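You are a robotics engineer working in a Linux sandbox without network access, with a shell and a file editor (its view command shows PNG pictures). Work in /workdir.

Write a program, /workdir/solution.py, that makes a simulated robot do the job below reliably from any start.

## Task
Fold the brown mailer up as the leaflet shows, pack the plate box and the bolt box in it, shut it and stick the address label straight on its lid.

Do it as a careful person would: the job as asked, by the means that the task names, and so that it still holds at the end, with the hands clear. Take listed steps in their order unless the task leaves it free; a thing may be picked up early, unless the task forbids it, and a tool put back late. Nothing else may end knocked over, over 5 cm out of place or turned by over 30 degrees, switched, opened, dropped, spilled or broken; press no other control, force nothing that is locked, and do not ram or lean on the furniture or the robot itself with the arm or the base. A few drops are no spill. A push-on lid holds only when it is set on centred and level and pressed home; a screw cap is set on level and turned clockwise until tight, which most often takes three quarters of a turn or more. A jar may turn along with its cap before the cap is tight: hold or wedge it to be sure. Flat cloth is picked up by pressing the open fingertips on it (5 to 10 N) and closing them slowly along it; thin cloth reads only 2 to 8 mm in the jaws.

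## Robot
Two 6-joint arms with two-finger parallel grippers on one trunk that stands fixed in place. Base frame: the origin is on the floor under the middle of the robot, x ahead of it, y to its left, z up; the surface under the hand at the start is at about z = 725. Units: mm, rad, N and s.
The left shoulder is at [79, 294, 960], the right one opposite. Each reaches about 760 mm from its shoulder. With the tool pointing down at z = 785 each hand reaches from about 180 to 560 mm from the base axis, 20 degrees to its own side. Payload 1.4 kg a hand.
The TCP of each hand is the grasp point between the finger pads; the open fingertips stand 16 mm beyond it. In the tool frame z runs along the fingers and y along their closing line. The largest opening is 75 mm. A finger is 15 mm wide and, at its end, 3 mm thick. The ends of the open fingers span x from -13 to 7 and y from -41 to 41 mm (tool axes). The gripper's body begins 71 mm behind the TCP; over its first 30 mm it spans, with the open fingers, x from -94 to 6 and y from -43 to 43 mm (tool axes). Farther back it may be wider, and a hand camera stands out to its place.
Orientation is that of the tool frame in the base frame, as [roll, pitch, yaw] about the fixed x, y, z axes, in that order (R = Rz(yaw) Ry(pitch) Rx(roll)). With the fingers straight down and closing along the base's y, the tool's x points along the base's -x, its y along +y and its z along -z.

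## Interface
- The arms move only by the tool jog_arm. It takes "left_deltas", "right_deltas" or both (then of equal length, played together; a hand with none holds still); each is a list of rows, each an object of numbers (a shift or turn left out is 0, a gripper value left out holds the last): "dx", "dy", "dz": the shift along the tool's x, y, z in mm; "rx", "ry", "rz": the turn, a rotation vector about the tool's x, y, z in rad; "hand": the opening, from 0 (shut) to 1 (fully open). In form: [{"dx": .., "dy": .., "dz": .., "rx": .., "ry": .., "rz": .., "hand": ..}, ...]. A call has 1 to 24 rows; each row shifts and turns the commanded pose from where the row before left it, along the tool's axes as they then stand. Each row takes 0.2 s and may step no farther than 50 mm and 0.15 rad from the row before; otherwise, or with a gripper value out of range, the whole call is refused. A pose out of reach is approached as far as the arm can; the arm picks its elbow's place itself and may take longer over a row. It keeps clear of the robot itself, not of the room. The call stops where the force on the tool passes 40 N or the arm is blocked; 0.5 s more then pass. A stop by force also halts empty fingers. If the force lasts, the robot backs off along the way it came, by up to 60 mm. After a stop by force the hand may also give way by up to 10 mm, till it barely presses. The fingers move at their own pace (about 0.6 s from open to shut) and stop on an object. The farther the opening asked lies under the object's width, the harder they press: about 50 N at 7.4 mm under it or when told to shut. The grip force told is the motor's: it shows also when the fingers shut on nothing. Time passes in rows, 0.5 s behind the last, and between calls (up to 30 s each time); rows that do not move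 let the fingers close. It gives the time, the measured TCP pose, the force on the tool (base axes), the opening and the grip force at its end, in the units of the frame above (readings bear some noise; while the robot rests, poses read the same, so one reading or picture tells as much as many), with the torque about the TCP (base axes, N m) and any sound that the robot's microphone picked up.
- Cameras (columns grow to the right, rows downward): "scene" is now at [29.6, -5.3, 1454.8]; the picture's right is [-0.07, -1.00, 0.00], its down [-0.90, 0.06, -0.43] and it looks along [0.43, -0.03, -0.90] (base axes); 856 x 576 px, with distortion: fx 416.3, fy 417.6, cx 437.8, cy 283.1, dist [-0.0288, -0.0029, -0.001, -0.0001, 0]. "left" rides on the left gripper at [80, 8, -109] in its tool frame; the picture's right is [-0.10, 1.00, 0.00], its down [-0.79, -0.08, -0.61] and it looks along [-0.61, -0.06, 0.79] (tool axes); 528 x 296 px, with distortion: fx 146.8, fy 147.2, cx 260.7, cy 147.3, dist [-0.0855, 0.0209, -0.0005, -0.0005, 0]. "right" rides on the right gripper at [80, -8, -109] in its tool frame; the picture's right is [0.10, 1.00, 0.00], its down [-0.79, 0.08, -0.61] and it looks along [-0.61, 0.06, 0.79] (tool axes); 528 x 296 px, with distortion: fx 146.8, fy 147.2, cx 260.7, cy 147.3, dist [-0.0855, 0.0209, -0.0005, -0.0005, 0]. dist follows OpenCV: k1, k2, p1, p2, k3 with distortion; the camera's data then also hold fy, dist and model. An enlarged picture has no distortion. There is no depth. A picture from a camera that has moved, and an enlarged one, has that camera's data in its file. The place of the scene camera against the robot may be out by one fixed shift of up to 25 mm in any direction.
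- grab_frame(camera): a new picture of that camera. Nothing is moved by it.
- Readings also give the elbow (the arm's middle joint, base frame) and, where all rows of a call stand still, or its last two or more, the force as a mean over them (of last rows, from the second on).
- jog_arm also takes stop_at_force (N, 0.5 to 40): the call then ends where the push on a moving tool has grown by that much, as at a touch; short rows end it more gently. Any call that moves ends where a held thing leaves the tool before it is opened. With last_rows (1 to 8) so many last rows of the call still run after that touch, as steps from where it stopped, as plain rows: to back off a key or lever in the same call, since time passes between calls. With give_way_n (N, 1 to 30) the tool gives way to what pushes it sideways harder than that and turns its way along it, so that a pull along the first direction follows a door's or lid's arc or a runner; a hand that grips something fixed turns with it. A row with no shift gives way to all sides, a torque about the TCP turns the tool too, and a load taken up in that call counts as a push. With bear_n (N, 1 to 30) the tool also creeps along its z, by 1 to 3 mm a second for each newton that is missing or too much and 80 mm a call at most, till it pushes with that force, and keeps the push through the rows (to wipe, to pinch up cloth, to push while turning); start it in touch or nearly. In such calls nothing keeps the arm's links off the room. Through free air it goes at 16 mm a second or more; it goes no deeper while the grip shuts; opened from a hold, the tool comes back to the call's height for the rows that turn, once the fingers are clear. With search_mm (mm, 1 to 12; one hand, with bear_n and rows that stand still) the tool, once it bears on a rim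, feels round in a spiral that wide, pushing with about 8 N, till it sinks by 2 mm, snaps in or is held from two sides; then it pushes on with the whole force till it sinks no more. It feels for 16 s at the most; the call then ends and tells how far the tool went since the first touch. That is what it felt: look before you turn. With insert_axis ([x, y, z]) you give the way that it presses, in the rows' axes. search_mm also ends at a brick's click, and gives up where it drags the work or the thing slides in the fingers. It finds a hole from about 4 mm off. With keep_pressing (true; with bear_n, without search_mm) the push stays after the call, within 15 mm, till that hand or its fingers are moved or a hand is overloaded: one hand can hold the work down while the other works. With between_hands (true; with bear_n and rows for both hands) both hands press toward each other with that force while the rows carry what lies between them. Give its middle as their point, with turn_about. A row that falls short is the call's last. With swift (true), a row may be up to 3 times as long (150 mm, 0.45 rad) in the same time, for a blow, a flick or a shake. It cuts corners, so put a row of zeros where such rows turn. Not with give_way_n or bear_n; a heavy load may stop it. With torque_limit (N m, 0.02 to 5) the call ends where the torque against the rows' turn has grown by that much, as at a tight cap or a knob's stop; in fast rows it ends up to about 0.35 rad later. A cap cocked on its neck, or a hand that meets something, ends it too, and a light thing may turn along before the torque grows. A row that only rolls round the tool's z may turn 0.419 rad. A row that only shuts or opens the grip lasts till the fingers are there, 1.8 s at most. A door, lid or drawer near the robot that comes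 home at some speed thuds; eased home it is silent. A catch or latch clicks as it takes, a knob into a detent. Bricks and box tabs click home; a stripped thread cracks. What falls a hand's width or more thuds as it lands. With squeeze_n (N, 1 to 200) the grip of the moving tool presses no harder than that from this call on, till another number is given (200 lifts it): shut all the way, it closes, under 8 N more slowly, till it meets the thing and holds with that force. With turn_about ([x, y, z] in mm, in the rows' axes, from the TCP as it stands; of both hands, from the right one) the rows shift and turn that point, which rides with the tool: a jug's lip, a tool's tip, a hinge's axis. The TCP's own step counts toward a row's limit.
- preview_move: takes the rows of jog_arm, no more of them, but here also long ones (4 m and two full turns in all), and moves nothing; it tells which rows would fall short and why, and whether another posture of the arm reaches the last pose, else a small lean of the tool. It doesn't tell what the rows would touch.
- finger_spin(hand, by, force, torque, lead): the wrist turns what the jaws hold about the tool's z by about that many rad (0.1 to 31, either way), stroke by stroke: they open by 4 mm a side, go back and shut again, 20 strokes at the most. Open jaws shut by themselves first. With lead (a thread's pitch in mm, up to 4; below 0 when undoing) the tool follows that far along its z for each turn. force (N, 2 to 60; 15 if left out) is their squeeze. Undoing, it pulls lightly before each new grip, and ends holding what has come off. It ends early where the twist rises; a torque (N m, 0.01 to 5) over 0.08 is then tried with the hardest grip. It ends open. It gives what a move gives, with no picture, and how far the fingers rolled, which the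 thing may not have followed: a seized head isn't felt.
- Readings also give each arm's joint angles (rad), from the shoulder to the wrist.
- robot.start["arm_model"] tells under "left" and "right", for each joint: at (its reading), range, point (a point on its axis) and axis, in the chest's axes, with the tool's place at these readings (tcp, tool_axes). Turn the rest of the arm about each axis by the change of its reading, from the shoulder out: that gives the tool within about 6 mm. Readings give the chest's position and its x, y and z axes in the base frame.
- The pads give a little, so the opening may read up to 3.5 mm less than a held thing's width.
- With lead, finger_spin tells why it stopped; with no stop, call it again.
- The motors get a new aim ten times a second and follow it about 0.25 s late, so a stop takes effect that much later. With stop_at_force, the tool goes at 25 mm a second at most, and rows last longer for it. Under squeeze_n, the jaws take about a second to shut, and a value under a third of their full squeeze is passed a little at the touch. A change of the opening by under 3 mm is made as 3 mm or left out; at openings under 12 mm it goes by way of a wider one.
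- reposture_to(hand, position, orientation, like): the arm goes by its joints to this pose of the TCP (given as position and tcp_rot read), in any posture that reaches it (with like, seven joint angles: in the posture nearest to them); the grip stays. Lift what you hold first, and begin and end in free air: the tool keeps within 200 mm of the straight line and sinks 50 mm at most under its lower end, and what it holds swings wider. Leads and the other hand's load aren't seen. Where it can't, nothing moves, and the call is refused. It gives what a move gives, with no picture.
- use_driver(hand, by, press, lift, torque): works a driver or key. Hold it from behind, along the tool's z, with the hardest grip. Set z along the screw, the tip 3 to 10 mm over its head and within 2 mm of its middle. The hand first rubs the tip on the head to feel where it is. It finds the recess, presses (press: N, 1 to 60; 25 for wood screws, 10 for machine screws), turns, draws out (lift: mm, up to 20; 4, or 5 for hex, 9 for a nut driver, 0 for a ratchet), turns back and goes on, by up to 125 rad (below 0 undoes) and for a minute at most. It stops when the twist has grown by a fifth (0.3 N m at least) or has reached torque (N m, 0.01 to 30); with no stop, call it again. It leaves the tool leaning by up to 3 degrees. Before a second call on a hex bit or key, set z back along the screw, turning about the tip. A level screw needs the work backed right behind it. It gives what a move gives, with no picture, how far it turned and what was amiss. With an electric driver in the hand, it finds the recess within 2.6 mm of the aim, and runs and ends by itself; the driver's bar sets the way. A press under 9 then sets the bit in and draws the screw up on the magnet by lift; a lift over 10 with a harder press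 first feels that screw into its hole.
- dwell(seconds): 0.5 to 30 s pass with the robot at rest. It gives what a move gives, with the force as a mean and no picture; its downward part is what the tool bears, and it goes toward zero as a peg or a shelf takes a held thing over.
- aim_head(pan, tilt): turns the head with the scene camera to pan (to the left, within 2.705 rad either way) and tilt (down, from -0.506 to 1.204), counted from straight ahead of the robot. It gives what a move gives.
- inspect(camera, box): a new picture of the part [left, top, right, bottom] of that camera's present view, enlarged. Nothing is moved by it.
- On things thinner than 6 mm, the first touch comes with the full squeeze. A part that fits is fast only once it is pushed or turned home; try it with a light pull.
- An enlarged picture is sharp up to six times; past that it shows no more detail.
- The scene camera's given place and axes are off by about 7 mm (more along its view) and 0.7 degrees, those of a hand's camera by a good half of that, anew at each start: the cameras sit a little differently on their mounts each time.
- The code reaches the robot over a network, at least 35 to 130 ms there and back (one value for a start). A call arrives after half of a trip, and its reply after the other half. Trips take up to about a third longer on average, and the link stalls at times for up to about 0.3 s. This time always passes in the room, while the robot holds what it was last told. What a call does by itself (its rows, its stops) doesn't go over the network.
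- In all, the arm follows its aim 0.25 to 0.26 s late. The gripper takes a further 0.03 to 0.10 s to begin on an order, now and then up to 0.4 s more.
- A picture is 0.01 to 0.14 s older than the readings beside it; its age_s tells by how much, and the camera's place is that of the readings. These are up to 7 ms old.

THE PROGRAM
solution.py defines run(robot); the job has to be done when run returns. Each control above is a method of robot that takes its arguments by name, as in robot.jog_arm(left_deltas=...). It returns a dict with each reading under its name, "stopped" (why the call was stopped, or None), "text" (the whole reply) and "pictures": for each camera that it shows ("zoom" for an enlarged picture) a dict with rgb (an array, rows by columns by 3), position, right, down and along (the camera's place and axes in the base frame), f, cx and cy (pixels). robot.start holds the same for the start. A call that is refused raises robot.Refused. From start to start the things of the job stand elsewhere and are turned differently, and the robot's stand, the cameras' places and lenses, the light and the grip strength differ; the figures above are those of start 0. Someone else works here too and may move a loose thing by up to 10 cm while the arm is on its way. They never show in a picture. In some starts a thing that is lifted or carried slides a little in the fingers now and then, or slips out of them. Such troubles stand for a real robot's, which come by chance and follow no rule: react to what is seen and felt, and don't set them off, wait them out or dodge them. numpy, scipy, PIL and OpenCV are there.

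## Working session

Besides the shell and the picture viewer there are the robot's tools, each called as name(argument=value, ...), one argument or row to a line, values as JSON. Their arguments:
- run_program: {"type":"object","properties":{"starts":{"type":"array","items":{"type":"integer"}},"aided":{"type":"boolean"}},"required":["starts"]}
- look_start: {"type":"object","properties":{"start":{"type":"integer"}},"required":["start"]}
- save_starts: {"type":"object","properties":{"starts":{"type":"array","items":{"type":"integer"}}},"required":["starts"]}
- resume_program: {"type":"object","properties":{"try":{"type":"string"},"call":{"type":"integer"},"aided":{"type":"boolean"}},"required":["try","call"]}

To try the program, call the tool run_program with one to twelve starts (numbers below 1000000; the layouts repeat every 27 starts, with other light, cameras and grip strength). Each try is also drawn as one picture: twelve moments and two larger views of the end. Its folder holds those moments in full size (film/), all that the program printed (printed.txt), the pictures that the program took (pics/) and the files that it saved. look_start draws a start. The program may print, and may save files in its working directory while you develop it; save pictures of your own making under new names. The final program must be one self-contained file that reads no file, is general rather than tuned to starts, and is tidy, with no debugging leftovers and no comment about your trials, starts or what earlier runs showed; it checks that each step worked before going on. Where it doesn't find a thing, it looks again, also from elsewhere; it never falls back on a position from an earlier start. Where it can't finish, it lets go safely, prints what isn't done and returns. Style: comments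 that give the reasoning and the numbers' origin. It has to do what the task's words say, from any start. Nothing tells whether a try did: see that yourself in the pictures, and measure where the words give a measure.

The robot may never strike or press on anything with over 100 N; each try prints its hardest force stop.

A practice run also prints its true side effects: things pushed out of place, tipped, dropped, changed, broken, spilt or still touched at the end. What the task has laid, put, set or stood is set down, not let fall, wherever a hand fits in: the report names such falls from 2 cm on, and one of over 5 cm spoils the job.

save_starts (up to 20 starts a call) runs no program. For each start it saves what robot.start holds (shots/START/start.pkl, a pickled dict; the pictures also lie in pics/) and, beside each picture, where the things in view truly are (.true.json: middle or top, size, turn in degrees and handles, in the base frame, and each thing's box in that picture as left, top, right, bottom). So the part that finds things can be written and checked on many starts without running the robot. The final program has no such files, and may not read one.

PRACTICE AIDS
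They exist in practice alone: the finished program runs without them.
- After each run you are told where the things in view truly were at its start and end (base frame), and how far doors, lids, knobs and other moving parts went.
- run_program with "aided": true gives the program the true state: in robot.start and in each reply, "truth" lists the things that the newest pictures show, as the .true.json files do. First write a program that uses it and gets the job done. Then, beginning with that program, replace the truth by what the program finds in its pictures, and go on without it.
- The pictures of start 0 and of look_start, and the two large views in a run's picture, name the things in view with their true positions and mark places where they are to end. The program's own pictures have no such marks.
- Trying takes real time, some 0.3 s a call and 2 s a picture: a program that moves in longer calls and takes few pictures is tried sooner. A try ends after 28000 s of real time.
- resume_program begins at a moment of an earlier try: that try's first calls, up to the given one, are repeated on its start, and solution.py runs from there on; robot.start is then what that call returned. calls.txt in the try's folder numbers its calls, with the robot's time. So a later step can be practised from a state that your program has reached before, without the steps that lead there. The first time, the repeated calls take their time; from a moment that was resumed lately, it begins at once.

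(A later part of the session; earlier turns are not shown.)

run_program(
  starts=[54,57,58,64,65,66,69,70,71,72,76,78],
  aided=true,
)

```text
start 54: the program ran to its end; ended at 1686 s after 853 calls; force stops 0; side effects: none; picture: runs/137_start54/film.png
truly, at the start (base frame, mm): brown mailer middle [401.0, -50.0, 726.0], turned -55.0 degrees; plate box middle [487.0, 348.0, 735.0], turned 123.0 degrees; brown mailer inside top [404.0, -48.0, 728.0], turned -55.0 degrees; bolt box middle [306.0, 234.0, 734.0], turned -149.0 degrees; address label middle [451.0, -441.0, 800.0], turned -102.0 degrees; brown mailer right front ear middle [403.0, -211.0, 726.0], turned to -0.0 degrees (shut 90.0, open 0.0); brown mailer front wall middle [326.0, -104.0, 726.0], turned to 0.0 degrees (shut 90.0, open 0.0); brown mailer left wall top middle [300.0, 93.0, 726.0], turned to 0.0 degrees (shut 90.0, open 0.0); brown mailer left outer wall middle [320.0, 64.0, 726.0], turned to 0.0 degrees (shut 90.0, open 0.0); brown mailer right outer wall middle [482.0, -164.0, 726.0], turned to 0.0 degrees (shut 90.0, open 0.0); brown mailer left inner wall middle [280.0, 121.0, 726.0], turned to 0.0 degrees (shut 90.0, open 0.0); brown mailer right wall top middle [502.0, -193.0, 726.0], turned to 0.0 degrees (shut 90.0, open 0.0); brown mailer left back ear middle [399.0, 111.0, 726.0], turned to 0.0 degrees (shut 90.0, open 0.0); brown mailer left front ear middle [250.0, 5.0, 726.0], turned to -0.0 degrees (shut 90.0, open 0.0); brown mailer right inner wall middle [522.0, -220.0, 726.0], turned to 0.0 degrees (shut 90.0, open 0.0); brown mailer right back ear middle [553.0, -105.0, 726.0], turned to 0.0 degrees (shut 90.0, open 0.0)
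truly, at the end (base frame, mm): brown mailer middle [436.0, 70.0, 726.0], turned -72.0 degrees; address label middle [434.0, 61.0, 789.0], turned -73.0 degrees; label feeder middle [496.0, -451.0, 762.0], turned -102.0 degrees; brown mailer left wall top middle [403.0, 169.0, 790.0], turned to 85.5 degrees (shut 90.0, open 0.0); brown mailer left outer wall middle [402.0, 173.0, 758.0], turned to 89.6 degrees (shut 90.0, open 0.0); brown mailer left front ear middle [370.0, 158.0, 757.0], turned to 89.5 degrees (shut 90.0, open 0.0); brown mailer left inner wall middle [404.0, 166.0, 759.0], turned to 93.8 degrees (shut 90.0, open 0.0); brown mailer left lid wing middle [406.0, 162.0, 764.0], turned to 89.1 degrees (shut 90.0, open 0.0); brown mailer lid middle [437.0, 70.0, 787.0], turned to 91.0 degrees (shut 90.0, open 0.0); brown mailer front wall middle [378.0, 50.0, 758.0], turned to 89.2 degrees (shut 90.0, open 0.0); brown mailer tuck flap middle [380.0, 51.0, 757.0], turned to 88.6 degrees (shut 90.0, open 0.0); brown mailer back wall middle [494.0, 89.0, 758.0], turned to 91.2 degrees (shut 90.0, open 0.0); brown mailer right front ear middle [437.0, -41.0, 757.0], turned to 89.5 degrees (shut 90.0, open 0.0); brown mailer right wall top middle [470.0, -30.0, 789.0], turned to 91.2 degrees (shut 90.0, open 0.0); leaflet middle [721.0, -385.0, 858.0], turned -97.0 degrees
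truly, parts that move: brown mailer right front ear turns from 90 (shut) to 0 (open) degrees: -0 at the start, -8.3 to 155.3 on the way, 89.5 at the end; brown mailer front wall turns from 90 (shut) to 0 (open) degrees: 0 at the start, 0 to 132.7 on the way, 89.2 at the end; brown mailer left wall top turns from 90 (shut) to 0 (open) degrees: 0 at the start, -0.1 to 88 on the way, 85.5 at the end; brown mailer left outer wall turns from 90 (shut) to 0 (open) degrees: 0 at the start, -0.1 to 93.2 on the way, 89.6 at the end; brown mailer right outer wall turns from 90 (shut) to 0 (open) degrees: 0 at the start, -0.1 to 90.5 on the way, 89.6 at the end; brown mailer left inner wall turns from 90 (shut) to 0 (open) degrees: 0 at the start, 0 to 122.3 on the way, 93.8 at the end; brown mailer right wall top turns from 90 (shut) to 0 (open) degrees: 0 at the start, -0.1 to 96.7 on the way, 91.2 at the end; brown mailer left back ear turns from 90 (shut) to 0 (open) degrees: 0 at the start, -3.4 to 155.6 on the way, 89.6 at the end

start 57: the program ran to its end; ended at 14 s after 11 calls; force stops 0; side effects: none; picture: runs/137_start57/film.png
truly, at the start (base frame, mm): brown mailer middle [317.0, -15.0, 726.0], turned 141.0 degrees; plate box middle [342.0, 360.0, 735.0], turned -168.0 degrees; brown mailer inside top [314.0, -18.0, 728.0], turned 141.0 degrees; bolt box middle [545.0, 196.0, 734.0], turned 18.0 degrees; address label middle [314.0, -396.0, 800.0], turned -114.0 degrees; brown mailer right front ear middle [272.0, 140.0, 726.0], turned to -0.0 degrees (shut 90.0, open 0.0); brown mailer front wall middle [375.0, 57.0, 726.0], turned to 0.0 degrees (shut 90.0, open 0.0); brown mailer right outer wall middle [208.0, 74.0, 726.0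], turned to 0.0 degrees (shut 90.0, open 0.0); brown mailer back wall middle [258.0, -87.0, 726.0], turned to -0.0 degrees (shut 90.0, open 0.0); brown mailer left back ear middle [362.0, -169.0, 726.0], turned to 0.0 degrees (shut 90.0, open 0.0); brown mailer right wall top middle [181.0, 96.0, 726.0], turned to 0.0 degrees (shut 90.0, open 0.0); brown mailer left outer wall middle [425.0, -103.0, 726.0], turned to 0.0 degrees (shut 90.0, open 0.0); brown mailer lid middle [200.0, -158.0, 726.0], turned to -0.0 degrees (shut 90.0, open 0.0); brown mailer left lid wing middle [293.0, -234.0, 726.0], turned to 0.0 degrees (shut 90.0, open 0.0); brown mailer right inner wall middle [155.0, 117.0, 726.0], turned to 0.0 degrees (shut 90.0, open 0.0); brown mailer left front ear middle [477.0, -27.0, 726.0], turned to -0.0 degrees (shut 90.0, open 0.0)
truly, at the end (base frame, mm): brown mailer middle [317.0, -15.0, 726.0], turned 141.0 degrees; plate box middle [342.0, 360.0, 735.0], turned -168.0 degrees; brown mailer inside top [314.0, -18.0, 728.0], turned 141.0 degrees; bolt box middle [545.0, 196.0, 734.0], turned 18.0 degrees; address label middle [314.0, -396.0, 800.0], turned -114.0 degrees; label feeder middle [356.0, -414.0, 762.0], turned -114.0 degrees; brown mailer left lid wing middle [293.0, -234.0, 726.0], turned to 0.0 degrees (shut 90.0, open 0.0); brown mailer tuck flap middle [145.0, -226.0, 726.0], turned to -0.0 degrees (shut 90.0, open 0.0); brown mailer left back ear middle [362.0, -169.0, 726.0], turned to 0.0 degrees (shut 90.0, open 0.0); brown mailer lid middle [200.0, -158.0, 726.0], turned to -0.0 degrees (shut 90.0, open 0.0); brown mailer right front ear middle [272.0, 140.0, 726.0], turned to -0.0 degrees (shut 90.0, open 0.0); brown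 mailer left inner wall middle [479.0, -147.0, 726.0], turned to 0.0 degrees (shut 90.0, open 0.0); brown mailer left wall top middle [453.0, -125.0, 726.0], turned to 0.0 degrees (shut 90.0, open 0.0); brown mailer back wall middle [258.0, -87.0, 726.0], turned to -0.0 degrees (shut 90.0, open 0.0); brown mailer left outer wall middle [425.0, -103.0, 726.0], turned to 0.0 degrees (shut 90.0, open 0.0); brown mailer right inner wall middle [155.0, 117.0, 726.0], turned to 0.0 degrees (shut 90.0, open 0.0)
truly, parts that move: brown mailer right front ear turns from 90 (shut) to 0 (open) degrees: -0 at the start, -0 to -0 on the way, -0 at the end; brown mailer front wall turns from 90 (shut) to 0 (open) degrees: 0 at the start, 0 to 0 on the way, 0 at the end; brown mailer right outer wall turns from 90 (shut) to 0 (open) degrees: 0 at the start, 0 to 0 on the way, 0 at the end; brown mailer back wall turns from 90 (shut) to 0 (open) degrees: -0 at the start, -0 to -0 on the way, -0 at the end; brown mailer left back ear turns from 90 (shut) to 0 (open) degrees: 0 at the start, 0 to 0 on the way, 0 at the end; brown mailer right wall top turns from 90 (shut) to 0 (open) degrees: 0 at the start, 0 to 0 on the way, 0 at the end; brown mailer left outer wall turns from 90 (shut) to 0 (open) degrees: 0 at the start, 0 to 0 on the way, 0 at the end; brown mailer lid turns from 90 (shut) to 0 (open) degrees: -0 at the start, -0 to -0 on the way, -0 at the end

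start 58: the program ran to its end; ended at 2406 s after 1169 calls; force stops 0; side effects: none; picture: runs/137_start58/film.png
truly, at the start (base frame, mm): brown mailer middle [526.0, 241.0, 726.0], turned 155.0 degrees; plate box middle [444.0, 441.0, 735.0], turned 16.0 degrees; brown mailer inside top [524.0, 237.0, 728.0], turned 155.0 degrees; bolt box middle [502.0, 602.0, 734.0], turned 44.0 degrees; address label middle [359.0, -178.0, 800.0], turned -62.0 degrees; brown mailer right inner wall middle [337.0, 330.0, 726.0], turned to 0.0 degrees (shut 90.0, open 0.0); brown mailer right wall top middle [368.0, 316.0, 726.0], turned to 0.0 degrees (shut 90.0, open 0.0); brown mailer right lid wing middle [337.0, 125.0, 726.0], turned to 0.0 degrees (shut 90.0, open 0.0); brown mailer right outer wall middle [399.0, 301.0, 726.0], turned to 0.0 degrees (shut 90.0, open 0.0); brown mailer tuck flap middle [409.0, -5.0, 726.0], turned to -0.0 degrees (shut 90.0, open 0.0); brown mailer right front ear middle [445.0, 380.0, 726.0], turned to -0.0 degrees (shut 90.0, open 0.0); brown mailer lid middle [447.0, 74.0, 726.0], turned to -0.0 degrees (shut 90.0, open 0.0); brown mailer right back ear middle [367.0, 215.0, 726.0], turned to 0.0 degrees (shut 90.0, open 0.0); label feeder middle [399.0, -157.0, 762.0], turned -62.0 degrees; brown mailer back wall middle [486.0, 156.0, 726.0], turned to -0.0 degrees (shut 90.0, open 0.0); brown mailer front wall middle [566.0, 324.0, 726.0], turned to 0.0 degrees (shut 90.0, open 0.0)
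truly, at the end (base frame, mm): brown mailer middle [453.0, 128.0, 726.0], turned -65.0 degrees; address label middle [451.0, 121.0, 789.0], turned -65.0 degrees; brown mailer left wall top middle [408.0, 223.0, 790.0], turned to 89.7 degrees (shut 90.0, open 0.0); brown mailer left outer wall middle [406.0, 226.0, 758.0], turned to 89.6 degrees (shut 90.0, open 0.0); brown mailer left front ear middle [377.0, 208.0, 757.0], turned to 89.5 degrees (shut 90.0, open 0.0); brown mailer left lid wing middle [411.0, 216.0, 764.0], turned to 89.1 degrees (shut 90.0, open 0.0); brown mailer left inner wall middle [410.0, 220.0, 759.0], turned to 89.7 degrees (shut 90.0, open 0.0); label feeder middle [399.0, -157.0, 762.0], turned -62.0 degrees; brown mailer lid middle [453.0, 128.0, 787.0], turned to 91.0 degrees (shut 90.0, open 0.0); brown mailer front wall middle [397.0, 101.0, 758.0], turned to 89.2 degrees (shut 90.0, open 0.0); brown mailer tuck flap middle [399.0, 103.0, 757.0], turned to 88.6 degrees (shut 90.0, open 0.0); brown mailer back wall middle [508.0, 154.0, 758.0], turned to 91.2 degrees (shut 90.0, open 0.0)
truly, parts that move: brown mailer right inner wall turns from 90 (shut) to 0 (open) degrees: 0 at the start, 0 to 102.6 on the way, 87.9 at the end; brown mailer right wall top turns from 90 (shut) to 0 (open) degrees: 0 at the start, -0.7 to 97.4 on the way, 91.5 at the end; brown mailer right lid wing turns from 90 (shut) to 0 (open) degrees: 0 at the start, -8.3 to 146 on the way, 89 at the end; brown mailer right outer wall turns from 90 (shut) to 0 (open) degrees: 0 at the start, -1.1 to 90.5 on the way, 89.6 at the end; brown mailer tuck flap turns from 90 (shut) to 0 (open) degrees: -0 at the start, -7.7 to 136.7 on the way, 88.6 at the end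; brown mailer right front ear turns from 90 (shut) to 0 (open) degrees: -0 at the start, -9.3 to 154.5 on the way, 89.5 at the end; brown mailer lid turns from 90 (shut) to 0 (open) degrees: -0 at the start, -40.2 to 91.1 on the way, 91 at the end; brown mailer right back ear turns from 90 (shut) to 0 (open) degrees: 0 at the start, -5.4 to 159 on the way, 89.5 at the end

start 64: the program ran to its end; ended at 1614 s after 857 calls; force stops 3, the hardest at 40 N; side effects: none; picture: runs/137_start64/film.png
truly, at the start (base frame, mm): brown mailer middle [394.0, 21.0, 726.0], turned -90.0 degrees; plate box middle [336.0, 366.0, 735.0], turned -179.0 degrees; brown mailer inside top [398.0, 21.0, 728.0], turned -90.0 degrees; bolt box middle [536.0, 351.0, 734.0], turned 176.0 degrees; address label middle [570.0, -256.0, 800.0], turned -124.0 degrees; brown mailer left inner wall middle [394.0, 230.0, 726.0], turned to 0.0 degrees (shut 90.0, open 0.0); brown mailer left front ear middle [302.0, 153.0, 726.0], turned to -0.0 degrees (shut 90.0, open 0.0); brown mailer left wall top middle [394.0, 196.0, 726.0], turned to 0.0 degrees (shut 90.0, open 0.0); brown mailer left outer wall middle [394.0, 161.0, 726.0], turned to 0.0 degrees (shut 90.0, open 0.0); brown mailer left back ear middle [486.0, 153.0, 726.0], turned to 0.0 degrees (shut 90.0, open 0.0); brown mailer right inner wall middle [393.0, -188.0, 726.0], turned to 0.0 degrees (shut 90.0, open 0.0); label feeder middle [608.0, -281.0, 762.0], turned -124.0 degrees; brown mailer front wall middle [301.0, 21.0, 726.0], turned to 0.0 degrees (shut 90.0, open 0.0); brown mailer right wall top middle [393.0, -154.0, 726.0], turned to 0.0 degrees (shut 90.0, open 0.0); brown mailer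 back wall middle [487.0, 21.0, 726.0], turned to -0.0 degrees (shut 90.0, open 0.0); brown mailer left lid wing middle [579.0, 141.0, 726.0], turned to 0.0 degrees (shut 90.0, open 0.0)
truly, at the end (base frame, mm): brown mailer middle [428.0, -39.0, 726.0], turned -69.0 degrees; address label middle [421.0, -44.0, 789.0], turned -70.0 degrees; brown mailer right front ear middle [434.0, -150.0, 757.0], turned to 89.5 degrees (shut 90.0, open 0.0); brown mailer right wall top middle [466.0, -137.0, 789.0], turned to 92.4 degrees (shut 90.0, open 0.0); brown mailer right outer wall middle [467.0, -140.0, 758.0], turned to 89.6 degrees (shut 90.0, open 0.0); brown mailer right lid wing middle [463.0, -130.0, 764.0], turned to 89.0 degrees (shut 90.0, open 0.0); brown mailer right inner wall middle [465.0, -134.0, 758.0], turned to 87.0 degrees (shut 90.0, open 0.0); label feeder middle [608.0, -281.0, 762.0], turned -124.0 degrees; brown mailer left wall top middle [389.0, 59.0, 790.0], turned to 88.7 degrees (shut 90.0, open 0.0); brown mailer front wall middle [370.0, -62.0, 758.0], turned to 89.2 degrees (shut 90.0, open 0.0); brown mailer tuck flap middle [373.0, -61.0, 757.0], turned to 88.6 degrees (shut 90.0, open 0.0); brown mailer left outer wall middle [388.0, 62.0, 758.0], turned to 89.6 degrees (shut 90.0, open 0.0); brown mailer left inner wall middle [391.0, 55.0, 759.0], turned to 90.6 degrees (shut 90.0, open 0.0); brown mailer left lid wing middle [392.0, 52.0, 764.0], turned to 89.1 degrees (shut 90.0, open 0.0); brown mailer left front ear middle [357.0, 46.0, 757.0], turned to 89.5 degrees (shut 90.0, open 0.0); brown mailer lid middle [428.0, -39.0, 787.0], turned to 91.0 degrees (shut 90.0, open 0.0)
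truly, parts that move: brown mailer left inner wall turns from 90 (shut) to 0 (open) degrees: 0 at the start, 0 to 122.8 on the way, 90.6 at the end; brown mailer left front ear turns from 90 (shut) to 0 (open) degrees: -0 at the start, -0 to 153.8 on the way, 89.5 at the end; brown mailer left wall top turns from 90 (shut) to 0 (open) degrees: 0 at the start, 0 to 93.5 on the way, 88.7 at the end; brown mailer left outer wall turns from 90 (shut) to 0 (open) degrees: 0 at the start, 0 to 93.4 on the way, 89.6 at the end; brown mailer left back ear turns from 90 (shut) to 0 (open) degrees: 0 at the start, -3.6 to 155.6 on the way, 89.6 at the end; brown mailer right inner wall turns from 90 (shut) to 0 (open) degrees: 0 at the start, 0 to 107.4 on the way, 87 at the end; brown mailer front wall turns from 90 (shut) to 0 (open) degrees: 0 at the start, 0 to 129.1 on the way, 89.2 at the end; brown mailer right wall top turns from 90 (shut) to 0 (open) degrees: 0 at the start, -0.2 to 98.2 on the way, 92.4 at the end

start 65: the program ran to its end; ended at 2112 s after 1052 calls; force stops 1, the hardest at 40 N; side effects: none; picture: runs/137_start65/film.png
truly, at the start (base frame, mm): brown mailer middle [406.0, 119.0, 726.0], turned -75.0 degrees; plate box middle [456.0, 459.0, 735.0], turned -160.0 degrees; brown mailer inside top [410.0, 120.0, 728.0], turned -75.0 degrees; bolt box middle [605.0, 386.0, 734.0], turned 93.0 degrees; address label middle [534.0, -109.0, 800.0], turned -114.0 degrees; brown mailer right front ear middle [350.0, -32.0, 726.0], turned to -0.0 degrees (shut 90.0, open 0.0); brown mailer front wall middle [316.0, 96.0, 726.0], turned to 0.0 degrees (shut 90.0, open 0.0); brown mailer right outer wall middle [441.0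, -16.0, 726.0], turned to 0.0 degrees (shut 90.0, open 0.0); brown mailer right wall top middle [450.0, -50.0, 726.0], turned to 0.0 degrees (shut 90.0, open 0.0); brown mailer left front ear middle [284.0, 224.0, 726.0], turned to -0.0 degrees (shut 90.0, open 0.0); brown mailer left inner wall middle [353.0, 321.0, 726.0], turned to 0.0 degrees (shut 90.0, open 0.0); brown mailer left wall top middle [362.0, 288.0, 726.0], turned to 0.0 degrees (shut 90.0, open 0.0); brown mailer left outer wall middle [370.0, 255.0, 726.0], turned to 0.0 degrees (shut 90.0, open 0.0); brown mailer right inner wall middle [458.0, -83.0, 726.0], turned to 0.0 degrees (shut 90.0, open 0.0); brown mailer right back ear middle [528.0, 14.0, 726.0], turned to 0.0 degrees (shut 90.0, open 0.0); brown mailer back wall middle [496.0, 142.0, 726.0], turned to -0.0 degrees (shut 90.0, open 0.0)
truly, at the end (base frame, mm): brown mailer middle [425.0, 23.0, 726.0], turned -106.0 degrees; plate box middle [456.0, 459.0, 735.0], turned -160.0 degrees; brown mailer inside top [429.0, 22.0, 728.0], turned -106.0 degrees; bolt box middle [605.0, 386.0, 734.0], turned 93.0 degrees; address label middle [533.0, -109.0, 800.0], turned -114.0 degrees; brown mailer right inner wall middle [368.0, -178.0, 733.0], turned to 12.7 degrees (shut 90.0, open 0.0); brown mailer right lid wing middle [457.0, -112.0, 850.0], turned to -2.0 degrees (shut 90.0, open 0.0); brown mailer left front ear middle [420.0, 133.0, 758.0], turned to 89.5 degrees (shut 90.0, open 0.0); brown mailer left wall top middle [454.0, 124.0, 790.0], turned to 84.8 degrees (shut 90.0, open 0.0); brown mailer right wall top middle [377.0, -146.0, 727.0], turned to -1.4 degrees (shut 90.0, open 0.0); brown mailer left lid wing middle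 [517.0, 121.0, 851.0], turned to 12.1 degrees (shut 90.0, open 0.0); brown mailer left outer wall middle [455.0, 127.0, 758.0], turned to 89.6 degrees (shut 90.0, open 0.0); brown mailer left inner wall middle [453.0, 120.0, 759.0], turned to 94.5 degrees (shut 90.0, open 0.0); brown mailer right outer wall middle [387.0, -112.0, 727.0], turned to 0.1 degrees (shut 90.0, open 0.0); brown mailer left back ear middle [487.0, 114.0, 758.0], turned to 89.5 degrees (shut 90.0, open 0.0); brown mailer right back ear middle [430.0, -87.0, 758.0], turned to 92.3 degrees (shut 90.0, open 0.0)
truly, parts that move: brown mailer right front ear turns from 90 (shut) to 0 (open) degrees: -0 at the start, -0.1 to 162.6 on the way, 94.8 at the end; brown mailer front wall turns from 90 (shut) to 0 (open) degrees: 0 at the start, 0 to 121.7 on the way, 87.9 at the end; brown mailer right outer wall turns from 90 (shut) to 0 (open) degrees: 0 at the start, -1.9 to 2 on the way, 0.1 at the end; brown mailer right wall top turns from 90 (shut) to 0 (open) degrees: 0 at the start, -2.1 to 1.5 on the way, -1.4 at the end; brown mailer left front ear turns from 90 (shut) to 0 (open) degrees: -0 at the start, -0 to 156.9 on the way, 89.5 at the end; brown mailer left inner wall turns from 90 (shut) to 0 (open) degrees: 0 at the start, 0 to 123.2 on the way, 94.5 at the end; brown mailer left wall top turns from 90 (shut) to 0 (open) degrees: 0 at the start, -0.5 to 92.6 on the way, 84.8 at the end; brown mailer left outer wall turns from 90 (shut) to 0 (open) degrees: 0 at the start, -0.4 to 93.6 on the way, 89.6 at the end

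start 66: the program ran to its end; ended at 1649 s after 815 calls; force stops 0; side effects: none; picture: runs/137_start66/film.png
truly, at the start (base frame, mm): brown mailer middle [488.0, -43.0, 726.0], turned -42.0 degrees; plate box middle [376.0, 388.0, 735.0], turned -52.0 degrees; brown mailer inside top [491.0, -40.0, 728.0], turned -42.0 degrees; bolt box middle [512.0, 345.0, 734.0], turned 141.0 degrees; address label middle [499.0, -284.0, 800.0], turned -104.0 degrees; brown mailer left front ear middle [328.0, -23.0, 726.0], turned to -0.0 degrees (shut 90.0, open 0.0); brown mailer front wall middle [426.0, -112.0, 726.0], turned to 0.0 degrees (shut 90.0, open 0.0); brown mailer left inner wall middle [332.0, 97.0, 726.0], turned to 0.0 degrees (shut 90.0, open 0.0); brown mailer left outer wall middle [384.0, 51.0, 726.0], turned to 0.0 degrees (shut 90.0, open 0.0); brown mailer left wall top middle [358.0, 74.0, 726.0], turned to 0.0 degrees (shut 90.0, open 0.0); brown mailer left back ear middle [450.0, 114.0, 726.0], turned to 0.0 degrees (shut 90.0, open 0.0); brown mailer right front ear middle [526.0, -199.0, 726.0], turned to -0.0 degrees (shut 90.0, open 0.0); label feeder middle [543.0, -295.0, 762.0], turned -104.0 degrees; brown mailer back wall middle [550.0, 27.0, 726.0], turned to -0.0 degrees (shut 90.0, open 0.0); brown mailer left lid wing middle [522.0, 176.0, 726.0], turned to 0.0 degrees (shut 90.0, open 0.0); brown mailer right outer wall middle [592.0, -136.0, 726.0], turned to 0.0 degrees (shut 90.0, open 0.0)
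truly, at the end (base frame, mm): brown mailer middle [451.0, 53.0, 726.0], turned -73.0 degrees; address label middle [447.0, 45.0, 789.0], turned -76.0 degrees; brown mailer left wall top middle [420.0, 154.0, 790.0], turned to 89.2 degrees (shut 90.0, open 0.0); label feeder middle [543.0, -295.0, 762.0], turned -104.0 degrees; brown mailer left outer wall middle [419.0, 157.0, 758.0], turned to 89.6 degrees (shut 90.0, open 0.0); brown mailer left front ear middle [387.0, 144.0, 757.0], turned to 89.5 degrees (shut 90.0, open 0.0); brown mailer left lid wing middle [423.0, 146.0, 764.0], turned to 89.1 degrees (shut 90.0, open 0.0); brown mailer left inner wall middle [421.0, 150.0, 759.0], turned to 90.2 degrees (shut 90.0, open 0.0); brown mailer lid middle [452.0, 53.0, 787.0], turned to 91.0 degrees (shut 90.0, open 0.0); brown mailer right front ear middle [449.0, -57.0, 757.0], turned to 89.5 degrees (shut 90.0, open 0.0); brown mailer front wall middle [392.0, 35.0, 758.0], turned to 89.2 degrees (shut 90.0, open 0.0); brown mailer tuck flap middle [395.0, 36.0, 757.0], turned to 88.6 degrees (shut 90.0, open 0.0); brown mailer right wall top middle [482.0, -47.0, 789.0], turned to 91.9 degrees (shut 90.0, open 0.0); brown mailer back wall middle [509.0, 71.0, 758.0], turned to 91.2 degrees (shut 90.0, open 0.0); brown mailer right outer wall middle [483.0, -51.0, 758.0], turned to 89.6 degrees (shut 90.0, open 0.0); brown mailer right inner wall middle [481.0, -44.0, 758.0], turned to 87.5 degrees (shut 90.0, open 0.0)
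truly, parts that move: brown mailer left front ear turns from 90 (shut) to 0 (open) degrees: -0 at the start, -1.1 to 151.5 on the way, 89.5 at the end; brown mailer front wall turns from 90 (shut) to 0 (open) degrees: 0 at the start, 0 to 134.6 on the way, 89.2 at the end; brown mailer left inner wall turns from 90 (shut) to 0 (open) degrees: 0 at the start, 0 to 123.4 on the way, 90.2 at the end; brown mailer left outer wall turns from 90 (shut) to 0 (open) degrees: 0 at the start, 0 to 92.5 on the way, 89.6 at the end; brown mailer left wall top turns from 90 (shut) to 0 (open) degrees: 0 at the start, 0 to 90.9 on the way, 89.2 at the end; brown mailer left back ear turns from 90 (shut) to 0 (open) degrees: 0 at the start, -1 to 152.7 on the way, 89.6 at the end; brown mailer right front ear turns from 90 (shut) to 0 (open) degrees: -0 at the start, -1.1 to 155 on the way, 89.5 at the end; brown mailer back wall turns from 90 (shut) to 0 (open) degrees: -0 at the start, -0 to 91.2 on the way, 91.2 at the end

start 69: the program ran to its end; ended at 1723 s after 824 calls; force stops 0; side effects: none; picture: runs/137_start69/film.png
truly, at the start (base frame, mm): brown mailer middle [361.0, 179.0, 726.0], turned -109.0 degrees; plate box middle [375.0, 468.0, 735.0], turned -21.0 degrees; brown mailer inside top [365.0, 178.0, 728.0], turned -109.0 degrees; bolt box middle [302.0, 581.0, 734.0], turned -176.0 degrees; address label middle [501.0, -199.0, 800.0], turned -60.0 degrees; brown mailer left front ear middle [319.0, 335.0, 726.0], turned to -0.0 degrees (shut 90.0, open 0.0); brown mailer right wall top middle [303.0, 14.0, 726.0], turned to 0.0 degrees (shut 90.0, open 0.0); brown mailer left wall top middle [419.0, 344.0, 726.0], turned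 to 0.0 degrees (shut 90.0, open 0.0); brown mailer right inner wall middle [291.0, -18.0, 726.0], turned to 0.0 degrees (shut 90.0, open 0.0); brown mailer left outer wall middle [408.0, 311.0, 726.0], turned to 0.0 degrees (shut 90.0, open 0.0); brown mailer right outer wall middle [314.0, 47.0, 726.0], turned to 0.0 degrees (shut 90.0, open 0.0); brown mailer left inner wall middle [431.0, 377.0, 726.0], turned to 0.0 degrees (shut 90.0, open 0.0); brown mailer right front ear middle [231.0, 85.0, 726.0], turned to -0.0 degrees (shut 90.0, open 0.0); brown mailer right back ear middle [403.0, 24.0, 726.0], turned to 0.0 degrees (shut 90.0, open 0.0); brown mailer front wall middle [274.0, 210.0, 726.0], turned to 0.0 degrees (shut 90.0, open 0.0); brown mailer left back ear middle [492.0, 274.0, 726.0], turned to 0.0 degrees (shut 90.0, open 0.0)
truly, at the end (base frame, mm): brown mailer middle [416.0, 23.0, 726.0], turned -81.0 degrees; address label middle [415.0, 12.0, 789.0], turned -81.0 degrees; brown mailer left wall top middle [400.0, 127.0, 790.0], turned to 89.3 degrees (shut 90.0, open 0.0); brown mailer left front ear middle [366.0, 121.0, 757.0], turned to 89.5 degrees (shut 90.0, open 0.0); brown mailer left outer wall middle [399.0, 130.0, 758.0], turned to 89.6 degrees (shut 90.0, open 0.0); brown mailer left inner wall middle [400.0, 123.0, 759.0], turned to 90.1 degrees (shut 90.0, open 0.0); brown mailer left lid wing middle [401.0, 119.0, 764.0], turned to 89.1 degrees (shut 90.0, open 0.0); brown mailer right wall top middle [432.0, -81.0, 789.0], turned to 91.9 degrees (shut 90.0, open 0.0); brown mailer right front ear middle [398.0, -87.0, 757.0], turned to 89.5 degrees (shut 90.0, open 0.0); label feeder middle [540.0, -176.0, 762.0], turned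 -60.0 degrees; brown mailer right outer wall middle [432.0, -85.0, 758.0], turned to 89.6 degrees (shut 90.0, open 0.0); brown mailer right inner wall middle [431.0, -78.0, 758.0], turned to 87.5 degrees (shut 90.0, open 0.0); brown mailer right lid wing middle [431.0, -74.0, 764.0], turned to 89.0 degrees (shut 90.0, open 0.0); brown mailer lid middle [416.0, 23.0, 787.0], turned to 91.0 degrees (shut 90.0, open 0.0); brown mailer front wall middle [355.0, 13.0, 758.0], turned to 89.2 degrees (shut 90.0, open 0.0); brown mailer tuck flap middle [358.0, 14.0, 757.0], turned to 88.6 degrees (shut 90.0, open 0.0)
truly, parts that move: brown mailer left front ear turns from 90 (shut) to 0 (open) degrees: -0 at the start, -0.4 to 155.5 on the way, 89.5 at the end; brown mailer right wall top turns from 90 (shut) to 0 (open) degrees: 0 at the start, -0.6 to 95.6 on the way, 91.9 at the end; brown mailer left wall top turns from 90 (shut) to 0 (open) degrees: 0 at the start, -0.1 to 91.9 on the way, 89.3 at the end; brown mailer right inner wall turns from 90 (shut) to 0 (open) degrees: 0 at the start, 0 to 102.6 on the way, 87.5 at the end; brown mailer left outer wall turns from 90 (shut) to 0 (open) degrees: 0 at the start, -0.7 to 93.3 on the way, 89.6 at the end; brown mailer right outer wall turns from 90 (shut) to 0 (open) degrees: 0 at the start, -0.5 to 90.5 on the way, 89.6 at the end; brown mailer left inner wall turns from 90 (shut) to 0 (open) degrees: 0 at the start, 0 to 122.7 on the way, 90.1 at the end; brown mailer right front ear turns from 90 (shut) to 0 (open) degrees: -0 at the start, -0.4 to 157.3 on the way, 89.5 at the end

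start 70: the program ran to its end; ended at 1768 s after 891 calls; force stops 0; side effects: none; picture: runs/137_start70/film.png
truly, at the start (base frame, mm): brown mailer middle [406.0, 136.0, 726.0], turned -72.0 degrees; plate box middle [373.0, 502.0, 735.0], turned 87.0 degrees; brown mailer inside top [410.0, 137.0, 728.0], turned -72.0 degrees; bolt box middle [476.0, 530.0, 734.0], turned 159.0 degrees; address label middle [416.0, -249.0, 800.0], turned -66.0 degrees; brown mailer right front ear middle [359.0, -18.0, 726.0], turned to -0.0 degrees (shut 90.0, open 0.0); brown mailer front wall middle [318.0, 107.0, 726.0], turned to 0.0 degrees (shut 90.0, open 0.0); brown mailer right outer wall middle [449.0, 2.0, 726.0], turned to 0.0 degrees (shut 90.0, open 0.0); brown mailer right wall top middle [459.0, -31.0, 726.0], turned to 0.0 degrees (shut 90.0, open 0.0); brown mailer right inner wall middle [470.0, -64.0, 726.0], turned to 0.0 degrees (shut 90.0, open 0.0); brown mailer left inner wall middle [342.0, 335.0, 726.0], turned to 0.0 degrees (shut 90.0, open 0.0); brown mailer left wall top middle [353.0, 302.0, 726.0], turned to 0.0 degrees (shut 90.0, open 0.0); brown mailer left front ear middle [278.0, 234.0, 726.0], turned to -0.0 degrees (shut 90.0, open 0.0); brown mailer left outer wall middle [363.0, 269.0, 726.0], turned to 0.0 degrees (shut 90.0, open 0.0); brown mailer right back ear middle [534.0, 37.0, 726.0], turned to 0.0 degrees (shut 90.0, open 0.0); label feeder middle [458.0, -231.0, 762.0], turned -66.0 degrees
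truly, at the end (base frame, mm): brown mailer middle [484.0, 104.0, 726.0], turned -66.0 degrees; address label middle [489.0, 102.0, 789.0], turned -63.0 degrees; brown mailer left wall top middle [441.0, 200.0, 790.0], turned to 90.1 degrees (shut 90.0, open 0.0); label feeder middle [458.0, -231.0, 762.0], turned -67.0 degrees; brown mailer left outer wall middle [440.0, 203.0, 758.0], turned to 89.6 degrees (shut 90.0, open 0.0); brown mailer left front ear middle [410.0, 186.0, 757.0], turned to 89.5 degrees (shut 90.0, open 0.0); brown mailer left lid wing middle [445.0, 193.0, 764.0], turned to 89.1 degrees (shut 90.0, open 0.0); brown mailer left inner wall middle [443.0, 197.0, 758.0], turned to 89.3 degrees (shut 90.0, open 0.0); brown mailer lid middle [485.0, 104.0, 787.0], turned to 91.0 degrees (shut 90.0, open 0.0); brown mailer front wall middle [428.0, 79.0, 758.0], turned to 89.2 degrees (shut 90.0, open 0.0); brown mailer tuck flap middle [430.0, 80.0, 757.0], turned to 88.6 degrees (shut 90.0, open 0.0); brown mailer back wall middle [540.0, 129.0, 758.0], turned to 91.2 degrees (shut 90.0, open 0.0)
truly, parts that move: brown mailer right front ear turns from 90 (shut) to 0 (open) degrees: -0 at the start, -0.4 to 159.9 on the way, 89.5 at the end; brown mailer front wall turns from 90 (shut) to 0 (open) degrees: 0 at the start, 0 to 132.2 on the way, 89.2 at the end; brown mailer right outer wall turns from 90 (shut) to 0 (open) degrees: 0 at the start, -1.6 to 90.5 on the way, 89.6 at the end; brown mailer right wall top turns from 90 (shut) to 0 (open) degrees: 0 at the start, -0.3 to 97.4 on the way, 90.8 at the end; brown mailer right inner wall turns from 90 (shut) to 0 (open) degrees: 0 at the start, 0 to 110.6 on the way, 88.6 at the end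; brown mailer left inner wall turns from 90 (shut) to 0 (open) degrees: 0 at the start, 0 to 122.2 on the way, 89.3 at the end; brown mailer left wall top turns from 90 (shut) to 0 (open) degrees: 0 at the start, -0.3 to 94.2 on the way, 90.1 at the end; brown mailer left front ear turns from 90 (shut) to 0 (open) degrees: -0 at the start, -0.4 to 156.3 on the way, 89.5 at the end

start 71: the program ran to its end; ended at 1716 s after 875 calls; force stops 0; side effects: none; picture: runs/137_start71/film.png
truly, at the start (base frame, mm): brown mailer middle [379.0, 53.0, 726.0], turned -71.0 degrees; plate box middle [469.0, 461.0, 735.0], turned -67.0 degrees; brown mailer inside top [382.0, 54.0, 728.0], turned -71.0 degrees; bolt box middle [589.0, 329.0, 734.0], turned -70.0 degrees; address label middle [538.0, -384.0, 800.0], turned -126.0 degrees; brown mailer front wall middle [291.0, 23.0, 726.0], turned to 0.0 degrees (shut 90.0, open 0.0); brown mailer right front ear middle [335.0, -102.0, 726.0], turned to -0.0 degrees (shut 90.0, open 0.0); brown mailer right outer wall middle [424.0, -80.0, 726.0], turned to 0.0 degrees (shut 90.0, open 0.0); brown mailer right wall top middle [435.0, -113.0, 726.0], turned to 0.0 degrees (shut 90.0, open 0.0); brown mailer right inner wall middle [446.0, -145.0, 726.0], turned to 0.0 degrees (shut 90.0, open 0.0); brown mailer left front ear middle [249.0, 148.0, 726.0], turned to -0.0 degrees (shut 90.0, open 0.0); brown mailer right back ear middle [508.0, -43.0, 726.0], turned to 0.0 degrees (shut 90.0, open 0.0); brown mailer back wall middle [467.0, 83.0, 726.0], turned to -0.0 degrees (shut 90.0, open 0.0); brown mailer left outer wall middle [333.0, 185.0, 726.0], turned to 0.0 degrees (shut 90.0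, open 0.0); brown mailer left wall top middle [322.0, 218.0, 726.0], turned to 0.0 degrees (shut 90.0, open 0.0); brown mailer left inner wall middle [311.0, 251.0, 726.0], turned to 0.0 degrees (shut 90.0, open 0.0)
truly, at the end (base frame, mm): brown mailer middle [425.0, 52.0, 726.0], turned -76.0 degrees; address label middle [424.0, 51.0, 789.0], turned -75.0 degrees; brown mailer left wall top middle [400.0, 154.0, 790.0], turned to 88.0 degrees (shut 90.0, open 0.0); brown mailer left outer wall middle [399.0, 158.0, 758.0], turned to 89.6 degrees (shut 90.0, open 0.0); brown mailer left front ear middle [366.0, 146.0, 757.0], turned to 89.5 degrees (shut 90.0, open 0.0); brown mailer left inner wall middle [401.0, 151.0, 759.0], turned to 91.3 degrees (shut 90.0, open 0.0); brown mailer left lid wing middle [402.0, 147.0, 764.0], turned to 89.1 degrees (shut 90.0, open 0.0); label feeder middle [574.0, -411.0, 762.0], turned -126.0 degrees; brown mailer lid middle [425.0, 52.0, 787.0], turned to 91.0 degrees (shut 90.0, open 0.0); brown mailer right front ear middle [416.0, -58.0, 757.0], turned to 89.5 degrees (shut 90.0, open 0.0); brown mailer right wall top middle [450.0, -50.0, 790.0], turned to 87.1 degrees (shut 90.0, open 0.0); brown mailer front wall middle [365.0, 37.0, 758.0], turned to 89.2 degrees (shut 90.0, open 0.0); brown mailer tuck flap middle [368.0, 38.0, 757.0], turned to 88.6 degrees (shut 90.0, open 0.0); brown mailer right outer wall middle [451.0, -53.0, 758.0], turned to 89.6 degrees (shut 90.0, open 0.0); brown mailer right inner wall middle [449.0, -46.0, 759.0], turned to 92.3 degrees (shut 90.0, open 0.0); brown mailer right lid wing middle [448.0, -42.0, 764.0], turned to 89.1 degrees (shut 90.0, open 0.0)
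truly, parts that move: brown mailer front wall turns from 90 (shut) to 0 (open) degrees: 0 at the start, 0 to 134.5 on the way, 89.2 at the end; brown mailer right front ear turns from 90 (shut) to 0 (open) degrees: -0 at the start, -0.8 to 156.3 on the way, 89.5 at the end; brown mailer right outer wall turns from 90 (shut) to 0 (open) degrees: 0 at the start, -0.5 to 90.5 on the way, 89.6 at the end; brown mailer right wall top turns from 90 (shut) to 0 (open) degrees: 0 at the start, -0.1 to 89.1 on the way, 87.1 at the end; brown mailer right inner wall turns from 90 (shut) to 0 (open) degrees: 0 at the start, 0 to 128.5 on the way, 92.3 at the end; brown mailer left front ear turns from 90 (shut) to 0 (open) degrees: -0 at the start, -0.8 to 154.5 on the way, 89.5 at the end; brown mailer right back ear turns from 90 (shut) to 0 (open) degrees: 0 at the start, -3.1 to 160.4 on the way, 89.5 at the end; brown mailer back wall turns from 90 (shut) to 0 (open) degrees: -0 at the start, -0.1 to 91.2 on the way, 91.2 at the end

start 72: the program ran to its end; ended at 2008 s after 1029 calls; force stops 1, the hardest at 40 N; side effects: none; picture: runs/137_start72/film.png
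truly, at the start (base frame, mm): brown mailer middle [388.0, 95.0, 726.0], turned 144.0 degrees; plate box middle [356.0, 351.0, 735.0], turned 85.0 degrees; brown mailer inside top [386.0, 91.0, 728.0], turned 144.0 degrees; bolt box middle [592.0, 409.0, 734.0], turned -127.0 degrees; address label middle [342.0, -288.0, 800.0], turned -113.0 degrees; brown mailer lid middle [281.0, -55.0, 726.0], turned to -0.0 degrees (shut 90.0, open 0.0); brown mailer back wall middle [334.0, 19.0, 726.0], turned to -0.0 degrees (shut 90.0, open 0.0); brown mailer tuck flap middle [230.0, -127.0, 726.0], turned to -0.0 degrees (shut 90.0, open 0.0); brown mailer right lid wing middle [183.0, 14.0, 726.0], turned to 0.0 degrees (shut 90.0, open 0.0); brown mailer left lid wing middle [378.0, -126.0, 726.0], turned to 0.0 degrees (shut 90.0, open 0.0); brown mailer right front ear middle [334.0, 246.0, 726.0], turned to -0.0 degrees (shut 90.0, open 0.0); brown mailer right back ear middle [227.0, 97.0, 726.0], turned to 0.0 degrees (shut 90.0, open 0.0); brown mailer left back ear middle [443.0, -57.0, 726.0], turned to 0.0 degrees (shut 90.0, open 0.0); brown mailer right wall top middle [246.0, 196.0, 726.0], turned to 0.0 degrees (shut 90.0, open 0.0); brown mailer right outer wall middle [275.0, 176.0, 726.0], turned to 0.0 degrees (shut 90.0, open 0.0); brown mailer right inner wall middle [218.0, 216.0, 726.0], turned to 0.0 degrees (shut 90.0, open 0.0)
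truly, at the end (base frame, mm): brown mailer middle [433.0, 87.0, 726.0], turned -69.0 degrees; address label middle [436.0, 89.0, 789.0], turned -70.0 degrees; label feeder middle [383.0, -307.0, 762.0], turned -113.0 degrees; brown mailer left wall top middle [394.0, 184.0, 790.0], turned to 88.7 degrees (shut 90.0, open 0.0); brown mailer left outer wall middle [393.0, 188.0, 758.0], turned to 89.6 degrees (shut 90.0, open 0.0); brown mailer left front ear middle [362.0, 172.0, 757.0], turned to 89.5 degrees (shut 90.0, open 0.0); brown mailer left lid wing middle [397.0, 177.0, 764.0], turned to 89.1 degrees (shut 90.0, open 0.0); brown mailer left inner wall middle [396.0, 181.0, 759.0], turned to 90.6 degrees (shut 90.0, open 0.0); brown mailer lid middle [433.0, 87.0, 787.0], turned to 91.0 degrees (shut 90.0, open 0.0); brown mailer front wall middle [375.0, 64.0, 758.0], turned to 89.2 degrees (shut 90.0, open 0.0); brown mailer tuck flap middle [378.0, 65.0, 757.0], turned to 88.6 degrees (shut 90.0, open 0.0); brown mailer back wall middle [489.0, 109.0, 758.0], turned to 91.2 degrees (shut 90.0, open 0.0); leaflet middle [694.0, -313.0, 858.0], turned -91.0 degrees
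truly, parts that move: brown mailer lid turns from 90 (shut) to 0 (open) degrees: -0 at the start, -42.1 to 91.1 on the way, 91 at the end; brown mailer back wall turns from 90 (shut) to 0 (open) degrees: -0 at the start, -0 to 91.2 on the way, 91.2 at the end; brown mailer tuck flap turns from 90 (shut) to 0 (open) degrees: -0 at the start, -10.4 to 135.2 on the way, 88.6 at the end; brown mailer right lid wing turns from 90 (shut) to 0 (open) degrees: 0 at the start, -0.6 to 146.3 on the way, 89.1 at the end; brown mailer left lid wing turns from 90 (shut) to 0 (open) degrees: 0 at the start, -10.9 to 145.5 on the way, 89.1 at the end; brown mailer right front ear turns from 90 (shut) to 0 (open) degrees: -0 at the start, -0.1 to 155.8 on the way, 89.5 at the end; brown mailer right back ear turns from 90 (shut) to 0 (open) degrees: 0 at the start, -3.2 to 159.4 on the way, 89.5 at the end; brown mailer left back ear turns from 90 (shut) to 0 (open) degrees: 0 at the start, -3.2 to 155.1 on the way, 89.6 at the end

start 76: the program ran to its end; ended at 1651 s after 796 calls; force stops 0; side effects: none; picture: runs/137_start76/film.png
truly, at the start (base frame, mm): brown mailer middle [382.0, -15.0, 726.0], turned -69.0 degrees; plate box middle [450.0, 444.0, 735.0], turned 128.0 degrees; brown mailer inside top [386.0, -14.0, 728.0], turned -69.0 degrees; bolt box middle [610.0, 383.0, 734.0], turned 145.0 degrees; address label middle [369.0, -329.0, 800.0], turned -83.0 degrees; brown mailer front wall middle [295.0, -48.0, 726.0], turned to 0.0 degrees (shut 90.0, open 0.0); brown mailer left inner wall middle [308.0, 180.0, 726.0], turned to 0.0 degrees (shut 90.0, open 0.0); brown mailer right front ear middle [343.0, -172.0, 726.0],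 turned to -0.0 degrees (shut 90.0, open 0.0); brown mailer left wall top middle [320.0, 148.0, 726.0], turned to 0.0 degrees (shut 90.0, open 0.0); brown mailer left outer wall middle [332.0, 115.0, 726.0], turned to 0.0 degrees (shut 90.0, open 0.0); brown mailer left back ear middle [421.0, 141.0, 726.0], turned to 0.0 degrees (shut 90.0, open 0.0); brown mailer left front ear middle [249.0, 76.0, 726.0], turned to -0.0 degrees (shut 90.0, open 0.0); brown mailer right outer wall middle [432.0, -146.0, 726.0], turned to 0.0 degrees (shut 90.0, open 0.0); brown mailer right wall top middle [444.0, -179.0, 726.0], turned to 0.0 degrees (shut 90.0, open 0.0); brown mailer left lid wing middle [513.0, 163.0, 726.0], turned to 0.0 degrees (shut 90.0, open 0.0); brown mailer right inner wall middle [456.0, -211.0, 726.0], turned to 0.0 degrees (shut 90.0, open 0.0)
truly, at the end (base frame, mm): brown mailer middle [441.0, 58.0, 726.0], turned -69.0 degrees; address label middle [442.0, 52.0, 789.0], turned -68.0 degrees; label feeder middle [414.0, -324.0, 762.0], turned -83.0 degrees; brown mailer left wall top middle [403.0, 156.0, 790.0], turned to 88.4 degrees (shut 90.0, open 0.0); brown mailer left outer wall middle [401.0, 159.0, 758.0], turned to 89.6 degrees (shut 90.0, open 0.0); brown mailer left front ear middle [370.0, 144.0, 757.0], turned to 89.5 degrees (shut 90.0, open 0.0); brown mailer left lid wing middle [406.0, 149.0, 764.0], turned to 89.1 degrees (shut 90.0, open 0.0); brown mailer left inner wall middle [404.0, 153.0, 759.0], turned to 90.9 degrees (shut 90.0, open 0.0); brown mailer lid middle [441.0, 58.0, 787.0], turned to 91.0 degrees (shut 90.0, open 0.0); brown mailer front wall middle [383.0, 36.0, 758.0], turned to 89.2 degrees (shut 90.0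, open 0.0); brown mailer tuck flap middle [386.0, 37.0, 757.0], turned to 88.6 degrees (shut 90.0, open 0.0); brown mailer back wall middle [497.0, 80.0, 758.0], turned to 91.2 degrees (shut 90.0, open 0.0); brown mailer right front ear middle [447.0, -52.0, 757.0], turned to 89.5 degrees (shut 90.0, open 0.0); brown mailer right wall top middle [479.0, -40.0, 789.0], turned to 91.7 degrees (shut 90.0, open 0.0); brown mailer right outer wall middle [480.0, -43.0, 758.0], turned to 89.6 degrees (shut 90.0, open 0.0)
truly, parts that move: brown mailer front wall turns from 90 (shut) to 0 (open) degrees: 0 at the start, 0 to 127.6 on the way, 89.2 at the end; brown mailer left inner wall turns from 90 (shut) to 0 (open) degrees: 0 at the start, 0 to 122.9 on the way, 90.9 at the end; brown mailer right front ear turns from 90 (shut) to 0 (open) degrees: -0 at the start, -0 to 155.4 on the way, 89.5 at the end; brown mailer left wall top turns from 90 (shut) to 0 (open) degrees: 0 at the start, -0.1 to 91.3 on the way, 88.4 at the end; brown mailer left outer wall turns from 90 (shut) to 0 (open) degrees: 0 at the start, -0.1 to 93.5 on the way, 89.6 at the end; brown mailer left back ear turns from 90 (shut) to 0 (open) degrees: 0 at the start, -3.8 to 155.1 on the way, 89.6 at the end; brown mailer left front ear turns from 90 (shut) to 0 (open) degrees: -0 at the start, -0 to 155.1 on the way, 89.5 at the end; brown mailer right outer wall turns from 90 (shut) to 0 (open) degrees: 0 at the start, -0.7 to 90.5 on the way, 89.6 at the end

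start 78: the program ran to its end; ended at 1599 s after 778 calls; force stops 0; side effects: none; picture: runs/137_start78/film.png
truly, at the start (base frame, mm): brown mailer middle [474.0, 97.0, 726.0], turned -69.0 degrees; plate box middle [411.0, 535.0, 735.0], turned 168.0 degrees; brown mailer inside top [478.0, 99.0, 728.0], turned -69.0 degrees; bolt box middle [541.0, 372.0, 734.0], turned -50.0 degrees; address label middle [538.0, -265.0, 800.0], turned -59.0 degrees; brown mailer front wall middle [388.0, 63.0, 726.0], turned to 0.0 degrees (shut 90.0, open 0.0); brown mailer right front ear middle [437.0, -59.0, 726.0], turned to -0.0 degrees (shut 90.0, open 0.0); brown mailer left front ear middle [340.0, 187.0, 726.0], turned to -0.0 degrees (shut 90.0, open 0.0); brown mailer right outer wall middle [525.0, -33.0, 726.0], turned to 0.0 degrees (shut 90.0, open 0.0); brown mailer right wall top middle [538.0, -65.0, 726.0], turned to 0.0 degrees (shut 90.0, open 0.0); brown mailer right inner wall middle [550.0, -97.0, 726.0], turned to 0.0 degrees (shut 90.0, open 0.0); brown mailer left outer wall middle [423.0, 228.0, 726.0], turned to 0.0 degrees (shut 90.0, open 0.0); brown mailer left wall top middle [410.0, 260.0, 726.0], turned to 0.0 degrees (shut 90.0, open 0.0); brown mailer back wall middle [561.0, 131.0, 726.0], turned to -0.0 degrees (shut 90.0, open 0.0); brown mailer right back ear middle [608.0, 8.0, 726.0], turned to 0.0 degrees (shut 90.0, open 0.0); brown mailer left inner wall middle [398.0, 292.0, 726.0], turned to 0.0 degrees (shut 90.0, open 0.0)
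truly, at the end (base frame, mm): brown mailer middle [414.0, 57.0, 726.0], turned -53.0 degrees; address label middle [414.0, 48.0, 789.0], turned -53.0 degrees; brown mailer left wall top middle [351.0, 141.0, 790.0], turned to 90.4 degrees (shut 90.0, open 0.0); brown mailer left outer wall middle [349.0, 144.0, 758.0], turned to 89.6 degrees (shut 90.0, open 0.0); brown mailer left lid wing middle [356.0, 135.0, 764.0], turned to 89.1 degrees (shut 90.0, open 0.0); brown mailer left inner wall middle [353.0, 138.0, 758.0], turned to 89.0 degrees (shut 90.0, open 0.0); brown mailer left front ear middle [323.0, 121.0, 757.0], turned to 89.5 degrees (shut 90.0, open 0.0); label feeder middle [577.0, -242.0, 762.0], turned -59.0 degrees; brown mailer lid middle [414.0, 57.0, 787.0], turned to 91.0 degrees (shut 90.0, open 0.0); brown mailer back wall middle [463.0, 94.0, 758.0], turned to 91.2 degrees (shut 90.0, open 0.0); brown mailer right front ear middle [449.0, -48.0, 757.0], turned to 89.5 degrees (shut 90.0, open 0.0); brown mailer right wall top middle [477.0, -27.0, 789.0], turned to 91.8 degrees (shut 90.0, open 0.0); brown mailer tuck flap middle [367.0, 22.0, 757.0], turned to 88.6 degrees (shut 90.0, open 0.0); brown mailer front wall middle [364.0, 20.0, 758.0], turned to 89.2 degrees (shut 90.0, open 0.0)
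truly, parts that move: brown mailer front wall turns from 90 (shut) to 0 (open) degrees: 0 at the start, 0 to 133.6 on the way, 89.2 at the end; brown mailer right front ear turns from 90 (shut) to 0 (open) degrees: -0 at the start, -1 to 156.2 on the way, 89.5 at the end; brown mailer left front ear turns from 90 (shut) to 0 (open) degrees: -0 at the start, -0.4 to 158.2 on the way, 89.5 at the end; brown mailer right outer wall turns from 90 (shut) to 0 (open) degrees: 0 at the start, -0.1 to 90.5 on the way, 89.6 at the end; brown mailer right wall top turns from 90 (shut) to 0 (open) degrees: 0 at the start, -0.2 to 99.1 on the way, 91.8 at the end; brown mailer right inner wall turns from 90 (shut) to 0 (open) degrees: 0 at the start, 0 to 107.9 on the way, 87.6 at the end; brown mailer left outer wall turns from 90 (shut) to 0 (open) degrees: 0 at the start, -0.1 to 93.2 on the way, 89.6 at the end; brown mailer left wall top turns from 90 (shut) to 0 (open) degrees: 0 at the start, -0.2 to 93.5 on the way, 90.4 at the end
```

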